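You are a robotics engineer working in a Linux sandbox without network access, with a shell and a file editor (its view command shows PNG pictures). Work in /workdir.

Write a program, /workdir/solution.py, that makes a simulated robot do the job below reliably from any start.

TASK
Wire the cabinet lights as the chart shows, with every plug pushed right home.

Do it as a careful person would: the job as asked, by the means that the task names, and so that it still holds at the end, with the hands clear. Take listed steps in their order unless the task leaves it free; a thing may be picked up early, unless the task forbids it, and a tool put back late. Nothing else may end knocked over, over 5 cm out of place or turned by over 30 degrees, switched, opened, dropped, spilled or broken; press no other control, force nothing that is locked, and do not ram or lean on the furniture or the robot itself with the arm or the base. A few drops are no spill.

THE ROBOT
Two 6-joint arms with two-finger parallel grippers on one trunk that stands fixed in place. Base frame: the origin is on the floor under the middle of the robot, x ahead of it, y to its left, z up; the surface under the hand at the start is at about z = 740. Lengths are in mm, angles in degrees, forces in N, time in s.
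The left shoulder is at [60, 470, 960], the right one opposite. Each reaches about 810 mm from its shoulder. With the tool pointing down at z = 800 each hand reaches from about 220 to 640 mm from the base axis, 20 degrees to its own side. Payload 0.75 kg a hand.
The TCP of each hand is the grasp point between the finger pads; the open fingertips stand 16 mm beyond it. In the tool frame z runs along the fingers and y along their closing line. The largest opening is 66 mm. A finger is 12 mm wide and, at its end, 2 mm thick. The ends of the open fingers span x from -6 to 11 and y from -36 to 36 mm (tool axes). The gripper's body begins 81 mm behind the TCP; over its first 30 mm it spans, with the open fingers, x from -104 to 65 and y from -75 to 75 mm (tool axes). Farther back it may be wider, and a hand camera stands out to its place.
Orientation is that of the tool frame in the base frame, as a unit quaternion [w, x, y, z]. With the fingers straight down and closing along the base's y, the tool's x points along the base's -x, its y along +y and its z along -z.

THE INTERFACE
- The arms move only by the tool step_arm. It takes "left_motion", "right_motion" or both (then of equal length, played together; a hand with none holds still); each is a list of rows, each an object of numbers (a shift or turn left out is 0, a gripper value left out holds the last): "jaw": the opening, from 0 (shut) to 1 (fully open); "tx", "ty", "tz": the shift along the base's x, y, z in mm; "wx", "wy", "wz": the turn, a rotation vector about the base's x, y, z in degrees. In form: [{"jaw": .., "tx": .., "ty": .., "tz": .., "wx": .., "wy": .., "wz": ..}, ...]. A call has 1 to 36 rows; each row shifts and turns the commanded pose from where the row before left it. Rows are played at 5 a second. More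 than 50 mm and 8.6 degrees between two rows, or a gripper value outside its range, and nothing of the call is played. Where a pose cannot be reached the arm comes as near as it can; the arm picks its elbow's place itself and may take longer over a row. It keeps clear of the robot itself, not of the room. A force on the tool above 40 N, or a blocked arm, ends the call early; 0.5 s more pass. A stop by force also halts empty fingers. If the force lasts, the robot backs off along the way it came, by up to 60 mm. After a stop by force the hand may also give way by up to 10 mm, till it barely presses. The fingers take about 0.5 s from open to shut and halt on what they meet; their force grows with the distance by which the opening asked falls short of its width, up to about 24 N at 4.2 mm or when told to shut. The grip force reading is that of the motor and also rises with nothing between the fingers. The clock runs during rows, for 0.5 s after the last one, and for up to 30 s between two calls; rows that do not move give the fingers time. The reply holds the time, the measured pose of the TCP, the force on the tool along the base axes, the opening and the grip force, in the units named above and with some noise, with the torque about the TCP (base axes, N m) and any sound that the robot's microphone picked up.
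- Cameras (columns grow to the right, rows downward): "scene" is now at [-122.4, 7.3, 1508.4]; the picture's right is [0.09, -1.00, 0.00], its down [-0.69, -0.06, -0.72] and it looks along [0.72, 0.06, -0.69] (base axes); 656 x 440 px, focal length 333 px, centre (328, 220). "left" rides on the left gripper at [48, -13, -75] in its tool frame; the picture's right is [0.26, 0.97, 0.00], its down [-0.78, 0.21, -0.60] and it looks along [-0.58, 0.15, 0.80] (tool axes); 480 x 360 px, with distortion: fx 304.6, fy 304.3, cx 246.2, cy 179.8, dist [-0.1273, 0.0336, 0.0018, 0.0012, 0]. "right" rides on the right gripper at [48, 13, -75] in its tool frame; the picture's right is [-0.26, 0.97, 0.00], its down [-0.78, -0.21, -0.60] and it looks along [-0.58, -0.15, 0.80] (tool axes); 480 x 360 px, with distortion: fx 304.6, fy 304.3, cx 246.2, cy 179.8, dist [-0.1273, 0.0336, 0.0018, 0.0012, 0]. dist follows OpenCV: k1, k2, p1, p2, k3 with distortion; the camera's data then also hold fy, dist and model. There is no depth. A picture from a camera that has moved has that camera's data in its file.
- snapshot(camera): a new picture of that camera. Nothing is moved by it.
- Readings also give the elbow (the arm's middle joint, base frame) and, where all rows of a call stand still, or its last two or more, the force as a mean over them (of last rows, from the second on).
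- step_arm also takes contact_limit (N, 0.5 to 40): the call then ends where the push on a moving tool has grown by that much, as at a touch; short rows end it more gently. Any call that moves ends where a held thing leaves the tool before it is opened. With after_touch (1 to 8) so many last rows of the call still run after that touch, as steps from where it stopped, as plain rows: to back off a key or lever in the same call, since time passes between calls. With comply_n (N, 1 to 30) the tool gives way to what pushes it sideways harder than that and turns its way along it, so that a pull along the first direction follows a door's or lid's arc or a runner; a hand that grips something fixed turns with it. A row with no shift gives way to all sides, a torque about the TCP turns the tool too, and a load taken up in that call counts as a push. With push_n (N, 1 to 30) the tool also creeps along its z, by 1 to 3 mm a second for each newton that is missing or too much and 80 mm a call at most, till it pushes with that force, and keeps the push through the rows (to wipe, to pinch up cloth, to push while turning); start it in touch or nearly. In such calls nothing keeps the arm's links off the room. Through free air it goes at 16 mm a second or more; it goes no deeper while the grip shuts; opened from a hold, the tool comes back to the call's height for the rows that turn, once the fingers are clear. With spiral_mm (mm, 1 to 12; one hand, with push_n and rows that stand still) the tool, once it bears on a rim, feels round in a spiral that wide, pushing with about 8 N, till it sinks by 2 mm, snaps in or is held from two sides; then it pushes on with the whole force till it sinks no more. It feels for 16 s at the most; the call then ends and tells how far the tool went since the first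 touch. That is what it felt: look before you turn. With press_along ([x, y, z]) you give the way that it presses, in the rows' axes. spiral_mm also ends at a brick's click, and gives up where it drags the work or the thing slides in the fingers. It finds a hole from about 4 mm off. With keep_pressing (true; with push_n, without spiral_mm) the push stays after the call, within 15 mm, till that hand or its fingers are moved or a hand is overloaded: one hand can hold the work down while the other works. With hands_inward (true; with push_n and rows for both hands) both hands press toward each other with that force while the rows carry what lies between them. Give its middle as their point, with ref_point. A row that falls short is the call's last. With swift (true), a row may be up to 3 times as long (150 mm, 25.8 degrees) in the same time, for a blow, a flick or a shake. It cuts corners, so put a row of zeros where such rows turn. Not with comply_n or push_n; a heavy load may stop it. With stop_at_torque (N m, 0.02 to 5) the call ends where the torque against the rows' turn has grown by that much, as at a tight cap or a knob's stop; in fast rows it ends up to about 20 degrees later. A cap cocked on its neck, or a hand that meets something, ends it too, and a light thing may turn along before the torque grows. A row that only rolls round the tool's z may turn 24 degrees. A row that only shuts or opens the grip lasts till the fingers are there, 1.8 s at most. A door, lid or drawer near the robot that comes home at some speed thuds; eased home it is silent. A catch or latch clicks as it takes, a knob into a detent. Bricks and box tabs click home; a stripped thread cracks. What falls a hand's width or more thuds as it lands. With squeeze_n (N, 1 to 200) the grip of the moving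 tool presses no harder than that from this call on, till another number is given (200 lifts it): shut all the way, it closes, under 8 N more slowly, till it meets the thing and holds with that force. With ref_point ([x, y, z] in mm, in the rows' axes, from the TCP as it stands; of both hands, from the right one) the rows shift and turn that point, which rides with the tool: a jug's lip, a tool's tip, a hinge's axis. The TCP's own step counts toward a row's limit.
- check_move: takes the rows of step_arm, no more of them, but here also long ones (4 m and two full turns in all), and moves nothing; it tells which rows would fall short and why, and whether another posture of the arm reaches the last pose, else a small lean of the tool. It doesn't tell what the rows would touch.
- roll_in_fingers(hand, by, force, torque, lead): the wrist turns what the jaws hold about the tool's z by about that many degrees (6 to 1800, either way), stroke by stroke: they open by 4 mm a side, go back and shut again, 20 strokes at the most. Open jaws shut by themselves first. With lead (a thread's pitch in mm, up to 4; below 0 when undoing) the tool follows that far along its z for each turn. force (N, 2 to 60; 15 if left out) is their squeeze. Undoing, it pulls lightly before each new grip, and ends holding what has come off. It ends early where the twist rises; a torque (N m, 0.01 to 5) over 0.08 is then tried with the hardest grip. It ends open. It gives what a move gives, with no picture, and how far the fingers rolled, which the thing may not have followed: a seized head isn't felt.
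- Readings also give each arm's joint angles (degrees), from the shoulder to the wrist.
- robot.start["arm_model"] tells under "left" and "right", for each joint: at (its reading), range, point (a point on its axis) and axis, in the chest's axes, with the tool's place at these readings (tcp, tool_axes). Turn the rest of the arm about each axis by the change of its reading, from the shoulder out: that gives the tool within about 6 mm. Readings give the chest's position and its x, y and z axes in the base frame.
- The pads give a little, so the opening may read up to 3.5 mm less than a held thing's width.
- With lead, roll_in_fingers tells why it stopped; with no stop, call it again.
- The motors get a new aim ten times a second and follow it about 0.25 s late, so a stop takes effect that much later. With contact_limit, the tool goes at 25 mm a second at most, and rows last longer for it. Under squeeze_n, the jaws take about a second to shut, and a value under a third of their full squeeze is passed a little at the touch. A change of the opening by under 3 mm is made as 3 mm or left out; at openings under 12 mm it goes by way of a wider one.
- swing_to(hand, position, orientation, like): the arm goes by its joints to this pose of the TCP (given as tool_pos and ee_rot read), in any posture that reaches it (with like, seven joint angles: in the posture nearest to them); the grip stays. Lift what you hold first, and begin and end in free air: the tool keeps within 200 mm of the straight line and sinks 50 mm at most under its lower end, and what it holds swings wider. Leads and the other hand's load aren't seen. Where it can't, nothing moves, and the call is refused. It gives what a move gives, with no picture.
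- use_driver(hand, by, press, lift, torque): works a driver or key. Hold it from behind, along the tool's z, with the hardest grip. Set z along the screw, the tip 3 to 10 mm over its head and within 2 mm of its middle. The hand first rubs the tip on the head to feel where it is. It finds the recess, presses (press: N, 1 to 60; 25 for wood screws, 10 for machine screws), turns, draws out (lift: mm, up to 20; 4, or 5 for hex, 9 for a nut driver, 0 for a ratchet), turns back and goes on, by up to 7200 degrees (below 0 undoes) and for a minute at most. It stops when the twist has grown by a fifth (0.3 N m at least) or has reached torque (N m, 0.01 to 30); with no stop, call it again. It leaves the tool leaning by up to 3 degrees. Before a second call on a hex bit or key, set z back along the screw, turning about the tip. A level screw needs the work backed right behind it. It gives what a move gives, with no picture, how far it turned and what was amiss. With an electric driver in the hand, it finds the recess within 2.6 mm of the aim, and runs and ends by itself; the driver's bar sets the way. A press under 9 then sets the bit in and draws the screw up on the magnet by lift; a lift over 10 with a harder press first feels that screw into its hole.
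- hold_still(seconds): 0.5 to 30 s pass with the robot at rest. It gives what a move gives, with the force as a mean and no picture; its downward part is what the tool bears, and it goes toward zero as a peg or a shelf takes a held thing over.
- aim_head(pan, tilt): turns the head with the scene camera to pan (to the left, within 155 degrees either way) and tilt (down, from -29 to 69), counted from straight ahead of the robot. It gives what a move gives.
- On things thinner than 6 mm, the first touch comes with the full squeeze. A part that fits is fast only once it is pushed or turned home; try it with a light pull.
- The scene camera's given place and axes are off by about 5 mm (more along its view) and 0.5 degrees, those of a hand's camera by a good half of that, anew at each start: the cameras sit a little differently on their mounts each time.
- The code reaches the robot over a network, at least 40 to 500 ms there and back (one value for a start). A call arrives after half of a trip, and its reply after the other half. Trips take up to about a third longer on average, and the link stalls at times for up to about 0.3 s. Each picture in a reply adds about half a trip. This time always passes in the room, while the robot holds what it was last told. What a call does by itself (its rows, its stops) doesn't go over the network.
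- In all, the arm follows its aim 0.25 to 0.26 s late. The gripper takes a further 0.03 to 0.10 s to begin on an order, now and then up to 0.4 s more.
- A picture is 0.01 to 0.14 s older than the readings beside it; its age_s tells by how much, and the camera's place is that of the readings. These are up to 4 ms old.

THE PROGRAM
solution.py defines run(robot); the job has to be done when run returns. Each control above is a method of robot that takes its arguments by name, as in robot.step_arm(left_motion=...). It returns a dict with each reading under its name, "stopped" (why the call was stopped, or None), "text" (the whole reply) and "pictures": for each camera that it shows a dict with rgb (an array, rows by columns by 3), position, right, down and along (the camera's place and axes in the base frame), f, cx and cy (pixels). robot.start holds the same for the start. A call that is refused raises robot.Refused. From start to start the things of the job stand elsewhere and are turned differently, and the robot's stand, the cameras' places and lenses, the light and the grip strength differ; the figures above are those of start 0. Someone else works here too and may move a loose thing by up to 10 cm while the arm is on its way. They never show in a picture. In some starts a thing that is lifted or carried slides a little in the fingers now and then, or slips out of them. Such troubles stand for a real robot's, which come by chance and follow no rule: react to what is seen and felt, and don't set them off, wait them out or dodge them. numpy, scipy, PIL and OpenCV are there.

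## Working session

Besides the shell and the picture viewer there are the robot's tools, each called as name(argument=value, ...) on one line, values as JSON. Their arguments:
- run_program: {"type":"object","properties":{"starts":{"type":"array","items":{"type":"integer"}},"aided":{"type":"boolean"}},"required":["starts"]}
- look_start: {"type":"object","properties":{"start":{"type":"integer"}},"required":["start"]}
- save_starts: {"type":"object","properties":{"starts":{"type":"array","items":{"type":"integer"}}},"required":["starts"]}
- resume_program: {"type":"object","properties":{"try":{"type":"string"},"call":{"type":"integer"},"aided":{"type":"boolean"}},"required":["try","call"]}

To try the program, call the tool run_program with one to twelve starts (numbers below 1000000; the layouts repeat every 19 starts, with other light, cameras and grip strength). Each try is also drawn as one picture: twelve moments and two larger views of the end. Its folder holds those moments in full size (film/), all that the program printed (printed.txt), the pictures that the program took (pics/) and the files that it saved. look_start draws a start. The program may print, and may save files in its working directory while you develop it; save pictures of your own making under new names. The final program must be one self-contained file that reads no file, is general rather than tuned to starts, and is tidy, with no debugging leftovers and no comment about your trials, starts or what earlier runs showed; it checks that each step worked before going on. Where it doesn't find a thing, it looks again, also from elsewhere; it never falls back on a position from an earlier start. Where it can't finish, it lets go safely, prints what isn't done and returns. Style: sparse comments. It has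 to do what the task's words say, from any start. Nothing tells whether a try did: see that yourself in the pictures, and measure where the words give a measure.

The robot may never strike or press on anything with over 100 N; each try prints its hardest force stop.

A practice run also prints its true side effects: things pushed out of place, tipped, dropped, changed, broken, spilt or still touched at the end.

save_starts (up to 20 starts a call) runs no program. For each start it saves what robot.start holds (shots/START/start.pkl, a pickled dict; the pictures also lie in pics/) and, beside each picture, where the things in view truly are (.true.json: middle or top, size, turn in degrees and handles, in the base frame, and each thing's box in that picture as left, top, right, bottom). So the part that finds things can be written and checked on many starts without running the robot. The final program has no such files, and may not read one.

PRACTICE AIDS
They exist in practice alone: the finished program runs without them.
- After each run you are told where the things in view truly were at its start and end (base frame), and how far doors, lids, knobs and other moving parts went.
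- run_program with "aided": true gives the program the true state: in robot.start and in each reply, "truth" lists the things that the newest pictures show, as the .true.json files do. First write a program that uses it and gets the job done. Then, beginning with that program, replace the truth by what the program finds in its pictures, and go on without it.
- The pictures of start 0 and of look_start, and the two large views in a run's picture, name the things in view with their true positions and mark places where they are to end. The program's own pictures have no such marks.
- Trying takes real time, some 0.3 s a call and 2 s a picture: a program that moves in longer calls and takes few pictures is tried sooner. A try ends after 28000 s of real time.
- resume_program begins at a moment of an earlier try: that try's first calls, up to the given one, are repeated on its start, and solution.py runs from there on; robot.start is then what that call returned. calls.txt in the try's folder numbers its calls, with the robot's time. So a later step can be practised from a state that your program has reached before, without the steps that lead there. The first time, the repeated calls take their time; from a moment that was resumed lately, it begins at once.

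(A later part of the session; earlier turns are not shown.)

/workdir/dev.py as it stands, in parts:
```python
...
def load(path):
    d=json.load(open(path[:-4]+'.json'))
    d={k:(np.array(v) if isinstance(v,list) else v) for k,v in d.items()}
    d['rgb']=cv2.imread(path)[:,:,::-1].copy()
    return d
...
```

View /workdir/v/a.png

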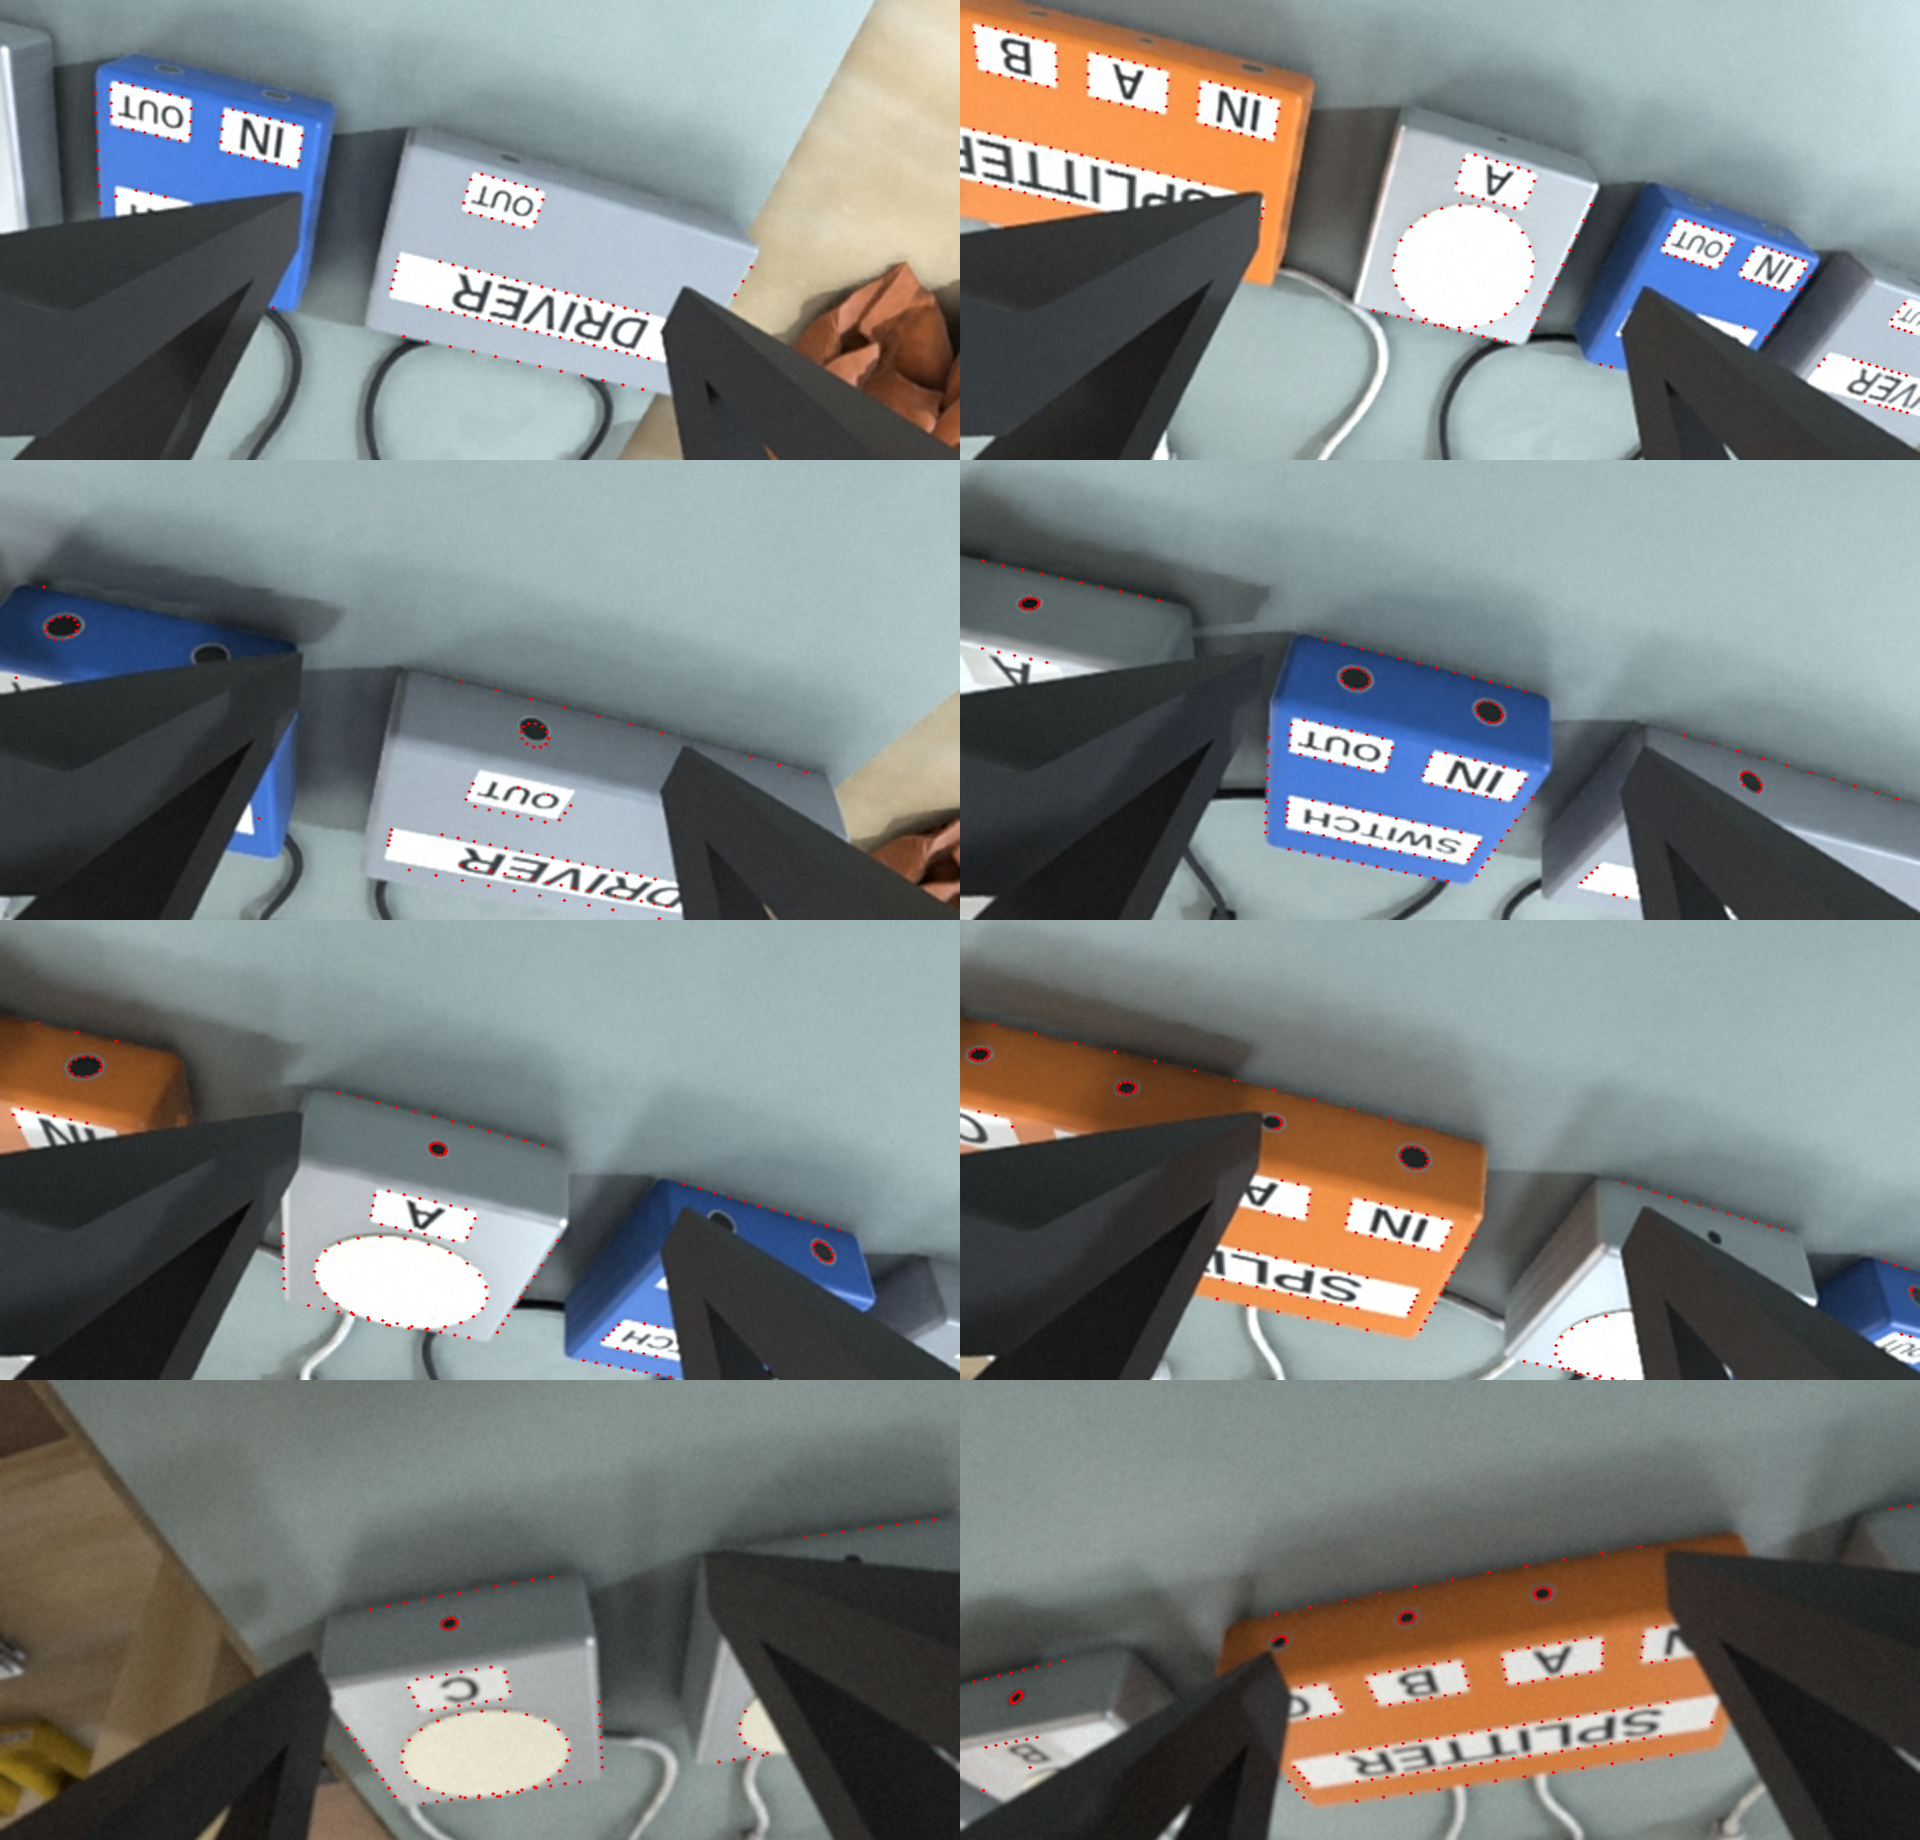

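```bash
cd /workdir; cat > logwrap.py <<'EOF'

class _Log:
    def __init__(s, r):
        import pickle
        s._r = r; s.start = r.start; s.Refused = r.Refused; s._f = open('log.pkl', 'wb'); s._p = pickle
        s._p.dump(('start', {}, r.start), s._f)
    def __getattr__(s, name):
        def call(**k):
            o = getattr(s._r, name)(**k)
            s._p.dump((name, k, o), s._f); s._f.flush()
            return o
        return call
EOF
cat > exp1.py <<'EOF'
import numpy as np
from scipy.spatial.transform import Rotation as Rot
def quat(q): return Rot.from_quat([q[1],q[2],q[3],q[0]])
DOWN=Rot.from_matrix(np.diag([-1.,1,-1]))
def ori(pitch=0,yaw=0,roll=0):
    return Rot.from_euler('z',yaw,degrees=True)*Rot.from_euler('x',roll,degrees=True)*Rot.from_euler('y',-pitch,degrees=True)*DOWN
KEYS=['tx','ty','tz','wx','wy','wz']
class Arm:
    def __init__(s,robot,h):
        s.r=robot;s.h=h
        s.p=np.array(robot.start[h+'_tool_pos']);s.R=quat(robot.start[h+'_ee_rot'])
    def go(s,p,R,jaw=None,step=25,rest=2,**k):
        p=np.array(p,float);d=p-s.p;w=(R*s.R.inv()).as_rotvec(degrees=True)
        n=int(max(1,np.ceil(np.linalg.norm(d)/step),np.ceil(np.linalg.norm(w)/6)))
        row=dict(zip(KEYS,map(float,np.r_[d,w]/n)))
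        if jaw is not None: row['jaw']=jaw
        o=s.r.step_arm(**{s.h+'_motion':[row]*n+[{'tx':0}]*rest},**k)
        s.p=p;s.R=R
        return o
def run(robot):
    robot=_Log(robot)
    rng=np.random.default_rng(0)
    L=Arm(robot,'left');R=Arm(robot,'right')
    for A,other,pk,ys in((L,R,[350,-380,1000],[240,60]),(R,L,[350,400,1000],[-130])):
        other.go(pk,ori())
        A.go([230,ys[0],900],ori(0))
        for j in (1,.6,.3,.2):
            A.go([230,ys[0],850],ori(-15),j,rest=4);robot.snapshot(camera=A.h)
        for y in ys:
            c=np.array([335,y,835.]);A.go(c,ori(15),1);robot.snapshot(camera=A.h)
            for i in range(14):
                A.go(c+rng.uniform(-15,15,3),ori(15+rng.uniform(-3,3),rng.uniform(-3,3),rng.uniform(-3,3)),rest=3);robot.snapshot(camera=A.h)
            A.go(c,ori(15))
            for ax in range(3):
                for s in [2]*7+[-2]*8:
                    A.go(A.p+s*np.eye(3)[ax],A.R,rest=2)
            robot.hold_still(seconds=3)
        A.go([335,ys[0],950],ori(0))
EOF
cat exp1.py logwrap.py > solution.py
```

```text
(no output)
```

run_program(starts=[0,9], aided=true)

```text
start 0: the program ran to its end; ended at 296 s after 253 calls; force stops 0; side effects: none; picture: runs/003_start0/film.png
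truly, at the start (base frame, mm): black lead middle [463.0, 350.0, 761.0]; black plug middle [562.0, 390.0, 764.0], turned -90.0 degrees; black plug middle [562.0, 310.0, 764.0], turned -90.0 degrees; black lead middle [463.0, 205.0, 761.0]; black plug middle [562.0, 245.0, 764.0], turned -90.0 degrees; black plug middle [562.0, 165.0, 764.0], turned -90.0 degrees; white lead middle [463.0, 60.0, 761.0]; white plug middle [554.0, 100.0, 764.0], turned -90.0 degrees; white plug middle [554.0, 20.0, 764.0], turned -90.0 degrees; white lead middle [463.0, -85.0, 761.0]; white plug middle [554.0, -45.0, 764.0], turned -90.0 degrees; white plug middle [554.0, -125.0, 764.0], turned -90.0 degrees; white lead middle [463.0, -230.0, 761.0]; white plug middle [554.0, -190.0, 764.0], turned -90.0 degrees; white plug middle [554.0, -270.0, 764.0], turned -90.0 degrees; light panel middle [403.0, 60.0, 762.0], turned -90.0 degrees
truly, at the end (base frame, mm): black lead middle [463.0, 350.0, 761.0]; black plug middle [562.0, 390.0, 764.0], turned -90.0 degrees; black plug middle [562.0, 310.0, 764.0], turned -90.0 degrees; black lead middle [463.0, 205.0, 761.0]; black plug middle [562.0, 245.0, 764.0], turned -90.0 degrees; black plug middle [562.0, 165.0, 764.0], turned -90.0 degrees; white lead middle [463.0, 60.0, 761.0]; white plug middle [554.0, 100.0, 764.0], turned -90.0 degrees; white plug middle [554.0, 20.0, 764.0], turned -90.0 degrees; white lead middle [463.0, -85.0, 761.0]; white plug middle [554.0, -45.0, 764.0], turned -90.0 degrees; white plug middle [554.0, -125.0, 764.0], turned -90.0 degrees; white lead middle [463.0, -230.0, 761.0]; white plug middle [554.0, -190.0, 764.0], turned -90.0 degrees; white plug middle [554.0, -270.0, 764.0], turned -90.0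 degrees; light panel middle [403.0, 60.0, 762.0], turned -90.0 degrees

start 9: the program ran to its end; ended at 311 s after 253 calls; force stops 0; side effects: none; picture: runs/003_start9/film.png
truly, at the start (base frame, mm): black lead middle [513.0, 300.0, 761.0]; black plug middle [612.0, 340.0, 764.0], turned -90.0 degrees; black plug middle [612.0, 260.0, 764.0], turned -90.0 degrees; black lead middle [513.0, 155.0, 761.0]; black plug middle [612.0, 195.0, 764.0], turned -90.0 degrees; black plug middle [612.0, 115.0, 764.0], turned -90.0 degrees; white lead middle [513.0, 10.0, 761.0]; white plug middle [604.0, 50.0, 764.0], turned -90.0 degrees; white plug middle [604.0, -30.0, 764.0], turned -90.0 degrees; white lead middle [513.0, -135.0, 761.0]; white plug middle [604.0, -95.0, 764.0], turned -90.0 degrees; white plug middle [604.0, -175.0, 764.0], turned -90.0 degrees; white lead middle [513.0, -280.0, 761.0]; white plug middle [604.0, -240.0, 764.0], turned -90.0 degrees; white plug middle [604.0, -320.0, 764.0], turned -90.0 degrees; light panel middle [453.0, 10.0, 762.0], turned -90.0 degrees
truly, at the end (base frame, mm): black lead middle [513.0, 300.0, 761.0]; black plug middle [612.0, 340.0, 764.0], turned -90.0 degrees; black plug middle [612.0, 260.0, 764.0], turned -90.0 degrees; black lead middle [513.0, 155.0, 761.0]; black plug middle [612.0, 195.0, 764.0], turned -90.0 degrees; black plug middle [612.0, 115.0, 764.0], turned -90.0 degrees; white lead middle [513.0, 10.0, 761.0]; white plug middle [604.0, 50.0, 764.0], turned -90.0 degrees; white plug middle [604.0, -30.0, 764.0], turned -90.0 degrees; white lead middle [513.0, -135.0, 761.0]; white plug middle [604.0, -95.0, 764.0], turned -90.0 degrees; white plug middle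 [604.0, -175.0, 764.0], turned -90.0 degrees; white lead middle [513.0, -280.0, 761.0]; white plug middle [604.0, -240.0, 764.0], turned -90.0 degrees; white plug middle [604.0, -320.0, 764.0], turned -90.0 degrees; light panel middle [453.0, 10.0, 762.0], turned -90.0 degrees
```

```bash
ls /workdir/runs
```

```text
002_start0
003_start0
003_start9
```

```bash
cd /workdir; ls -la --time-style=full-iso runs/003_start0/{solution.py,log.pkl} runs/003_start9/{solution.py,log.pkl}; cat >> dev.py <<'EOF'
def readlog(run):
    out=[]
    with open(f'/workdir/runs/{run}/log.pkl','rb') as f:
        while True:
            try: out.append(pickle.load(f))
            except EOFError: return out
def quat(q): return Rot.from_quat([q[1],q[2],q[3],q[0]])
J6=[0,1,3,4,5,6]
def fk(m,q):
    R=np.eye(3);t=np.zeros(3);ax=[];pt=[]
    for j in J6:
        a=np.array(m['axis'][j]);a=a/np.linalg.norm(a);p=np.array(m['point'][j])
        ax.append(R@a);pt.append(R@p+t)
        r=Rot.from_rotvec(a*np.radians(q[j]-m['at'][j])).as_matrix()
        t=t+R@(p-r@p);R=R@r
    P=R@np.array(m['tcp'])+t
    J=np.array([np.r_[np.cross(a,P-p)*np.pi/180,a] for a,p in zip(ax,pt)]).T
    return P+[0,0,960],R@np.array(m['tool_axes']).T,J
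EOF
cat > an1.py <<'EOF'
from dev import *
import sys
np.set_printoptions(precision=2,suppress=True,linewidth=200)
L=readlog(sys.argv[1]);st=L[0][2]
aim={h:[np.array(st[h+'_tool_pos']),quat(st[h+'_ee_rot'])] for h in('left','right')}
last={h:np.array(st[h+'_joint angles']) for h in aim}
lq={}
for i,(n,k,o) in enumerate(L[1:]):
    if n!='step_arm':continue
    for h in aim:
        if h+'_motion' not in k: continue
        for r in k[h+'_motion']:
            aim[h][0]=aim[h][0]+[r.get(a,0) for a in('tx','ty','tz')]
            aim[h][1]=Rot.from_rotvec([r.get(a,0) for a in('wx','wy','wz')],degrees=True)*aim[h][1]
        q=np.array(o[h+'_joint angles']);P,R,J=fk(st['arm_model'][h],q)
        e=np.r_[aim[h][0]-o[h+'_tool_pos'],(aim[h][1]*quat(o[h+'_ee_rot']).inv()).as_rotvec(degrees=True)]
        lag=np.linalg.solve(J,e)
        tau=J.T@np.r_[np.array(o[h+'_mean force'])*180/np.pi/1000,o[h+'_moment']]
        if i<int(sys.argv[2]): print(i,h[0],'fk',(P-o[h+'_tool_pos']).round(1),'dq',(q-last[h])[J6],'lag',lag,'tau',tau,'e',e[:3].round(1))
        last[h]=q
EOF
python3 an1.py 003_start0 88
```

```text
-rw-r--r-- 1 agent agent 30467547 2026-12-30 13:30:54.128554834 +0000 runs/003_start0/log.pkl
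-rw-r--r-- 1 agent agent     2213 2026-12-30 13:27:27.653164686 +0000 runs/003_start0/solution.py
-rw-r--r-- 1 agent agent 30466004 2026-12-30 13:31:03.469443780 +0000 runs/003_start9/log.pkl
-rw-r--r-- 1 agent agent     2213 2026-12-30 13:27:28.028546141 +0000 runs/003_start9/solution.py
0 r fk [0.3 0.1 0. ] dq [-36.7 -32.3  43.8   0.5 -11.6 -36.5] lag [ 0.53 -0.84  1.22 -0.45 -1.09  0.38] tau [ 0.16 -0.11 -2.79  0.08 -1.58  0.03] e [-2.7  0.5 -1.8]
1 l fk [-0.1  0.2  0.1] dq [ 21.9  -8.1  29.6  -0.3 -21.5  22.2] lag [ 0.03 -0.49 -0.06  0.3   0.02 -0.25] tau [-0.17 -0.01 -2.33 -0.09 -1.37  0.01] e [-0.3 -1.3  2.7]
2 l fk [-0.4  0.3 -0.2] dq [ -6.9  11.2  -1.9  12.8   0.4 -14.7] lag [-0.53  1.09 -0.73  0.24  0.63 -0.89] tau [ 0.4   0.51  2.47 -0.12  1.08  0.01] e [ 2.1  0.2 -2.5]
4 l fk [-0.4 -0.2 -0.1] dq [-0.1  0.  -0.1  0.1  0.  -0.3] lag [-0.39  1.1  -0.66  0.18  0.6  -0.61] tau [ 0.31  0.12  1.68 -0.04  0.87 -0.  ] e [ 1.4  0.2 -2.8]
6 l fk [-0.2 -0.4 -0.1] dq [ 0.   0.2 -0.2 -0.1  0.3  0. ] lag [-0.36  0.94 -0.54  0.22  0.31 -0.63] tau [ 0.31  0.25  2.19 -0.04  1.02  0.01] e [ 1.6 -0.2 -2.6]
8 l fk [-0.4 -0.1 -0.1] dq [0. 0. 0. 0. 0. 0.] lag [-0.42  0.94 -0.51  0.3   0.38 -0.73] tau [ 0.04  0.18  1.38 -0.07  0.94  0.02] e [ 1.4  0.1 -2.6]
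10 l fk [ 0.2 -0.3  0.1] dq [ -0.4   2.    0.3 -31.5 -22.4  21.7] lag [-0.26  1.28 -0.37  0.1  -0.34  0.02] tau [ 0.1  -1.16 -0.95 -0.04 -0.    0.03] e [ 1.4  0.1 -6.2]
12 l fk [-0.4 -0.1 -0.3] dq [ 0.   4.8 -3.9  1.6  3.4  0.4] lag [ 0.01  1.25 -0.83  0.37 -0.06 -0.34] tau [-0.4   0.37  2.33  0.03  1.09 -0.03] e [ 1.5 -2.8 -4.7]
14 l fk [ 0.1 -0.4  0.5] dq [-1.  -4.9  7.1 -5.1 -8.4  4.7] lag [-0.34 -0.58 -0.29  0.64 -0.17 -0.78] tau [ 0.43  0.45 -2.11 -0.02 -1.12  0.04] e [ 3.  -1.8  4.6]
16 l fk [-0. -0. -0.] dq [ 0.6  2.6 -8.2  6.4  9.3 -6.1] lag [-0.02  0.98 -1.05  0.76  0.26 -0.54] tau [-0.42  0.29  2.21  0.03  1.06 -0.01] e [ 1.9 -3.8 -2.2]
18 l fk [-0.2  0.2  0. ] dq [ 0.6  0.   4.2 -1.2 -3.8  1.2] lag [ 0.1   1.32 -0.13 -0.15 -0.53  0.26] tau [-0.13 -1.27 -1.29 -0.1  -0.15  0.05] e [-0.7 -0.4 -7.4]
20 l fk [-0.2 -0.2 -0. ] dq [ 1.5 -2.3  0.1 -6.6  1.6  5.8] lag [-0.18 -0.55 -0.44  0.53 -0.06 -0.43] tau [-0.12  1.01 -0.86 -0.02 -0.98  0.08] e [ 2.7 -2.9  5. ]
22 l fk [ 0.1  0.2 -0.1] dq [-1.9  2.1  0.8  1.7 -6.  -2.6] lag [-0.29  0.89 -0.03  0.88 -0.2  -0.69] tau [ 0.37 -1.29 -1.24 -0.07 -0.19 -0.02] e [-1.1  1.4 -5.8]
24 l fk [-0.1 -0.2 -0. ] dq [-2.  -3.8  1.3  6.   4.4 -7.5] lag [-0.33 -0.57 -0.48  0.97  0.27 -0.75] tau [ 0.53  0.55 -1.72  0.05 -1.39  0.01] e [ 2.5 -1.9  5. ]
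26 l fk [-0.2  0.1 -0.1] dq [ 3.1  2.2 -0.5 -7.8 -2.   7.8] lag [ 0.19  1.43 -1.01  0.27 -0.41  0.08] tau [-0.56  0.1   2.07  0.13  1.32  0.04] e [ 2.1 -5.5 -4.6]
28 l fk [0.2 0.1 0.4] dq [-2.3 -2.9  2.2  9.3  0.5 -5.9] lag [-0.13 -0.67 -0.02  0.45 -0.01 -0.15] tau [ 0.5   0.51 -2.09 -0.02 -1.54 -0.02] e [ 0.9 -1.   3.9]
30 l fk [0.  0.1 0.3] dq [ 2.4  1.8 -0.6 -5.8 -3.5  4.1] lag [ 0.15  1.03 -0.97  0.25 -0.23 -0.09] tau [-0.49  0.07  2.02  0.08  1.27  0.03] e [ 2.6 -5.1 -2.1]
32 l fk [0.2 0.4 0. ] dq [ 0.7  3.1 -2.3 -2.   2.6  1.8] lag [-0.07  1.12 -0.99  0.79  0.29 -0.58] tau [-0.55  0.15  2.08  0.13  1.01  0.04] e [ 1.6 -2.7 -3.4]
34 l fk [-0.1  0.4 -0.1] dq [-1.9 -1.2  0.9  4.2  3.8 -4.2] lag [-0.5  -0.46 -0.43  0.37  0.39 -0.43] tau [ 0.52  0.41 -2.04 -0.06 -1.53 -0.04] e [3.5 0.1 4.2]
36 l fk [ 0.1 -0.2  0.3] dq [-0.1 -0.1 -0.1 -2.5  0.2  1.4] lag [-0.33 -0.6  -0.76  0.06  0.12  0.15] tau [ 0.23  1.72  0.79  0.27 -0.24  0.05] e [ 5.7 -3.1  6.5]
38 l fk [-0.1  0.3 -0.1] dq [-0.4  0.  -4.5  1.6  1.4 -2. ] lag [-0.38  0.81 -0.31  0.09 -0.2  -0.3 ] tau [ 0.02  0.39  2.2   0.2   1.   -0.03] e [ 2.1  0.8 -3.8]
40 l fk [-0.2 -0.3  0. ] dq [ 0.8  0.   3.2 -0.3 -3.3  2. ] lag [-0.31 -0.17 -0.01  0.61 -0.55 -0.86] tau [ 0.05 -0.06 -1.83 -0.08 -0.84  0.06] e [ 1.4 -1.1  1. ]
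41 l fk [ 0.2 -0.2  0.1] dq [-0.1  0.   0.   0.  -0.2 -0.1] lag [-0.56  0.05 -0.37  0.84 -0.31 -1.34] tau [ 0.33 -0.02 -1.16  0.07 -0.53  0.06] e [ 3.1 -0.9  1. ]
42 l fk [ 0.2 -0.2  0.1] dq [-0.3  0.   0.   0.  -0.2 -0.3] lag [-0.42  0.22 -0.58  0.56 -0.18 -0.88] tau [0.15 0.36 0.71 0.15 0.41 0.05] e [ 3.6 -1.7  0.9]
43 l fk [ 0.4 -0.   0.3] dq [-0.3  0.  -0.1  0.   0.  -0.4] lag [-0.43  0.41 -0.84  0.78 -0.06 -1.08] tau [ 0.15  0.82  2.08  0.16  0.97 -0.03] e [ 4.1 -2.5  0.7]
44 l fk [-0.2  0.2 -0.1] dq [-0.3  0.  -0.2  0.2  0.  -0.5] lag [-0.36  0.6  -0.84  0.75 -0.07 -0.97] tau [ 0.05  0.7   2.02  0.19  0.95 -0.  ] e [ 3.6 -2.5 -0.5]
45 l fk [ 0.1 -0.2  0.2] dq [-0.2  0.  -0.3  0.1  0.  -0.3] lag [-0.4   0.81 -0.93  0.77 -0.01 -0.9 ] tau [ 0.1   0.55  2.3   0.21  1.09 -0.01] e [ 3.8 -2.3 -1.4]
46 l fk [ 0.1 -0.2  0.4] dq [-0.4  0.  -0.3  0.1  0.  -0.5] lag [-0.3   0.99 -0.97  0.94  0.08 -1.03] tau [ 0.13  0.43  2.42  0.19  1.2  -0.05] e [ 2.9 -2.6 -2.5]
47 l fk [0.1 0.2 0.2] dq [-0.1  0.1 -0.3  0.1  0.  -0.1] lag [-0.45  1.12 -0.99  0.89  0.19 -1.16] tau [ 0.1   0.27  2.32  0.18  1.09 -0.03] e [ 3.3 -1.3 -3.3]
48 l fk [-0.1  0.4  0.2] dq [0. 0. 0. 0. 0. 0.] lag [-0.21  0.87 -0.61  0.77  0.12 -0.79] tau [-0.1  -0.19  0.76  0.1   0.51  0.05] e [ 1.1 -1.1 -3.3]
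49 l fk [0.  0.4 0.2] dq [0.  0.  0.  0.  0.  0.1] lag [ 0.02  0.67 -0.3   0.68  0.06 -0.59] tau [-0.08 -0.69 -0.23 -0.07  0.09 -0.03] e [-0.8 -1.1 -3.3]
50 l fk [-0.3  0.  -0.2] dq [ 0.4  0.1  0.1 -0.1  0.   0.5] lag [-0.07  0.46 -0.13  0.74  0.07 -0.85] tau [-0.19 -0.85 -1.47 -0.12 -0.45  0.05] e [-1.1 -0.2 -2.7]
51 l fk [-0.1 -0.2 -0.2] dq [ 0.4  0.   0.3 -0.1  0.   0.4] lag [-0.23  0.26 -0.12  0.7  -0.1  -0.87] tau [-0.21 -0.57 -1.66 -0.15 -0.72  0.06] e [ 0.1 -0.1 -1.4]
52 l fk [-0.2 -0.2  0.6] dq [ 0.1 -0.1  0.3  0.   0.   0. ] lag [-0.    0.03 -0.09  0.48 -0.04 -0.26] tau [-0.21 -0.51 -1.69 -0.19 -0.61  0.01] e [-0.3 -1.   0. ]
53 l fk [-0.3  0.3  0.2] dq [ 0.3  0.   0.3 -0.1  0.   0.3] lag [-0.12 -0.16 -0.02  0.48 -0.11 -0.38] tau [-0.08 -0.62 -2.16 -0.21 -0.84  0.01] e [ 0.2 -0.6  0.9]
54 l fk [-0.1  0.   0.1] dq [ 0.2  0.   0.5 -0.2 -0.1  0.4] lag [-0.06 -0.33 -0.23  0.56 -0.14 -0.31] tau [ 0.02 -0.07 -2.09 -0.17 -0.95  0.02] e [ 1.2 -2.4  2.8]
55 l fk [0.2 0.  0.2] dq [ 0.2  0.   0.4 -0.2 -0.2  0.4] lag [-0.03 -0.51 -0.34  0.61 -0.01 -0.36] tau [ 0.02  0.03 -2.39 -0.19 -1.18  0.  ] e [ 1.6 -3.1  4.3]
56 l fk [0.1 0.4 0. ] dq [ 0.  -0.1  0.4  0.   0.   0. ] lag [-0.31 -0.61 -0.43  0.67 -0.06 -0.71] tau [ 0.12  0.34 -2.3  -0.16 -1.21 -0.  ] e [ 3.3 -2.6  5.2]
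57 l fk [-0.3 -0.   0.4] dq [-0.1 -0.1  0.2  0.  -0.2 -0.2] lag [-0.39 -0.79 -0.3   0.72 -0.03 -0.83] tau [ 0.46  0.39 -2.24 -0.01 -1.22  0.05] e [ 3.1 -1.8  5.7]
58 l fk [-0.3  0.5 -0.4] dq [-0.3 -0.2  0.4  0.  -0.2 -0.2] lag [-0.36 -0.66 -0.38  0.6   0.05 -0.6 ] tau [ 0.35  0.26 -2.47 -0.03 -1.3   0.08] e [ 3.3 -1.8  5.3]
59 l fk [ 0.  0. -0.] dq [-0.2 -0.3  0.2  0.  -0.1 -0.3] lag [-0.43 -0.57 -0.36  0.74 -0.02 -0.76] tau [ 0.58  0.41 -2.22 -0.01 -1.28  0.02] e [ 3.2 -1.5  4.6]
60 l fk [ 0.1  0.3 -0.1] dq [-0.2 -0.1  0.1  0.   0.  -0.2] lag [-0.52 -0.73 -0.03  0.6  -0.36 -0.69] tau [ 0.57  0.38 -2.27 -0.07 -1.27 -0.03] e [ 2.9 -0.5  4.4]
61 l fk [-0.2  0.3  0.1] dq [-0.4 -0.2  0.4  0.  -0.3 -0.4] lag [-0.31 -0.76 -0.13  0.54 -0.09 -0.47] tau [ 0.53  0.48 -2.23 -0.03 -1.24  0.02] e [ 2.3 -1.2  4.9]
62 l fk [0.2 0.1 0.4] dq [-0.3 -0.2  0.2  0.  -0.1 -0.3] lag [-0.28 -0.76 -0.11  0.52 -0.09 -0.31] tau [ 0.67  0.47 -2.35 -0.03 -1.33  0.  ] e [ 2.1 -1.2  4.8]
63 l fk [-0.   0.3 -0. ] dq [ 0.   0.   0.1  0.  -0.1  0. ] lag [-0.08 -0.52 -0.48  0.73  0.14 -0.31] tau [-0.07  0.88 -0.86 -0.12 -0.68 -0.04] e [ 2.2 -3.2  4.7]
64 l fk [ 0.2 -0.2  0.2] dq [ 0.1  0.  -0.1  0.   0.   0.1] lag [ 0.12 -0.32 -0.73  0.72  0.21 -0.24] tau [-0.18  1.04  0.2  -0.09 -0.19 -0.04] e [ 2.3 -4.8  4.5]
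65 l fk [-0.1  0.4 -0.3] dq [ 0.1  0.  -0.2  0.1  0.1  0.1] lag [ 0.22 -0.05 -0.85  0.76  0.42 -0.06] tau [-0.23  1.47  1.74  0.04  0.35 -0.06] e [ 1.7 -4.9  3.3]
66 l fk [ 0.2 -0.1  0.2] dq [ 0.4  0.  -0.2 -0.1  0.   0.5] lag [ 0.13  0.09 -0.95  0.68  0.45 -0.2 ] tau [-0.38  1.17  1.74  0.1   0.48  0.02] e [ 2.3 -4.6  2.9]
67 l fk [-0.4  0.1 -0.3] dq [ 0.3  0.  -0.2  0.   0.1  0.3] lag [ 0.16  0.32 -0.96  0.55  0.49 -0.16] tau [-0.36  0.89  1.98  0.09  0.68 -0.  ] e [ 2.  -4.2  1.6]
68 l fk [-0.1  0.2 -0.1] dq [ 0.2  0.  -0.3  0.   0.2  0.2] lag [ 0.17  0.53 -1.02  0.55  0.52 -0.14] tau [-0.4   0.77  2.05  0.12  0.74  0.03] e [ 1.9 -4.2  0.6]
69 l fk [-0.   0.2 -0. ] dq [ 0.3  0.  -0.3  0.   0.1  0.3] lag [ 0.11  0.69 -0.99  0.55  0.47 -0.18] tau [-0.59  0.58  2.12  0.1   0.93  0.05] e [ 1.8 -3.6 -0.5]
70 l fk [-0.2  0.  -0.1] dq [ 0.3  0.  -0.2  0.   0.2  0.2] lag [ 0.04  0.91 -1.12  0.7   0.43 -0.35] tau [-0.46  0.42  2.34  0.12  1.05  0.02] e [ 2.2 -3.9 -1.3]
71 l fk [ 0.3 -0.4  0.3] dq [ 0.   0.  -0.2  0.   0.3  0. ] lag [ 0.09  0.63 -1.11  0.73  0.54 -0.36] tau [-0.17  0.67  2.3   0.12  0.91 -0.03] e [ 2.1 -4.2  0.3]
72 l fk [-0.2  0.2 -0.2] dq [ 0.   0.  -0.2  0.3  0.5 -0.2] lag [ 0.04  0.36 -0.95  0.71  0.46 -0.51] tau [-0.28  0.89  1.97  0.11  0.65 -0.  ] e [ 2.  -3.8  1.3]
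73 l fk [-0.3  0.2 -0. ] dq [ 0.1  0.  -0.1  0.1  0.4  0. ] lag [-0.07  0.03 -0.97  0.91  0.5  -0.93] tau [-0.28  1.08  1.74  0.03  0.47 -0.03] e [ 2.6 -4.   3.3]
74 l fk [-0.  -0.  -0.1] dq [ 0.   0.  -0.1  0.3  0.5 -0.4] lag [-0.08 -0.29 -0.87  0.66  0.11 -0.48] tau [-0.23  1.65  1.55  0.04  0.19 -0.04] e [ 3.7 -4.9  5.1]
75 l fk [0.1 0.  0.4] dq [ 0.  -0.1 -0.1  0.1  0.3 -0.1] lag [-0.05 -0.53 -0.94  0.62  0.35 -0.59] tau [-0.18  1.73  1.4   0.08  0.06 -0.01] e [ 3.9 -5.   6.8]
76 l fk [-0.   0.4 -0.4] dq [ 0.  -0.1  0.   0.2  0.4 -0.2] lag [-0.07 -0.59 -1.05  0.61  0.36 -0.51] tau [-0.12  2.1   1.48  0.09 -0.   -0.03] e [ 4.6 -5.5  7.6]
77 l fk [-0.4 -0.  -0.1] dq [ 0.1 -0.3 -0.2  0.1  0.4 -0.2] lag [-0.05 -0.64 -0.91  0.56  0.28 -0.43] tau [-0.16  2.11  1.45  0.1  -0.03 -0.01] e [ 4.1 -5.1  7.4]
78 l fk [-0.6  0.1 -0.2] dq [ 0.   0.   0.   0.  -0.1  0. ] lag [-0.11 -0.33 -0.86  0.66  0.12 -0.63] tau [-0.14  1.15  0.39  0.03  0.04  0.01] e [ 3.7 -4.7  5.3]
79 l fk [ 0.4 -0.1  0.1] dq [ 0.   0.  -0.1 -0.2 -0.3  0.3] lag [-0.26 -0.03 -0.7   0.74 -0.13 -0.76] tau [-0.18  0.57  0.01  0.01  0.02  0.05] e [ 3.4 -3.6  2.9]
80 l fk [ 0.3 -0.2  0. ] dq [ 0.   0.   0.  -0.1 -0.5  0.1] lag [-0.18  0.28 -0.6   0.52  0.02 -0.38] tau [0.   0.12 0.2  0.07 0.22 0.04] e [ 2.3 -2.3  0.6]
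81 l fk [0.5 0.  0. ] dq [ 0.   0.   0.  -0.2 -0.3  0.2] lag [-0.2   0.57 -0.49  0.51 -0.05 -0.34] tau [ 0.03 -0.32  0.27  0.04  0.43  0.01] e [ 1.6 -1.4 -1.6]
82 l fk [-0.2  0.  -0.3] dq [ 0.1  0.   0.1 -0.3 -0.6  0.4] lag [-0.17  0.84 -0.37  0.48  0.13 -0.4 ] tau [-0.1  -1.14 -1.07 -0.1  -0.    0.04] e [ 0.3  0.1 -3.9]
83 l fk [-0.1 -0.1 -0. ] dq [ 0.   0.1  0.  -0.1 -0.1  0.1] lag [-0.21  1.03 -0.36  0.57 -0.02 -0.47] tau [-0.25 -1.23 -1.03 -0.13  0.02  0.01] e [ 0.2  0.1 -5.1]
84 l fk [-0.3  0.1 -0.4] dq [ 0.   0.3  0.1 -0.1 -0.3  0.1] lag [-0.27  1.05 -0.31  0.63 -0.18 -0.43] tau [ 0.03 -1.09 -0.76 -0.03  0.1   0.03] e [ 0.3  0.1 -5.4]
85 l fk [-0.1 -0.1  0. ] dq [ 0.   0.3  0.  -0.2 -0.3  0.1] lag [-0.24  1.02 -0.29  0.62 -0.15 -0.29] tau [ 0.09 -1.17 -0.88 -0.02  0.03  0.02] e [ 0.1  0.2 -5.3]
87 l fk [-0.2 -0.  -0.1] dq [ 14.7  21.4 -35.8   2.5  17.7   9.1] lag [ 0.13  1.02 -1.41  0.85  0.55 -0.13] tau [-0.56  0.55  2.79  0.06  1.57 -0.03] e [-0.6 -5.2 -2.5]
```

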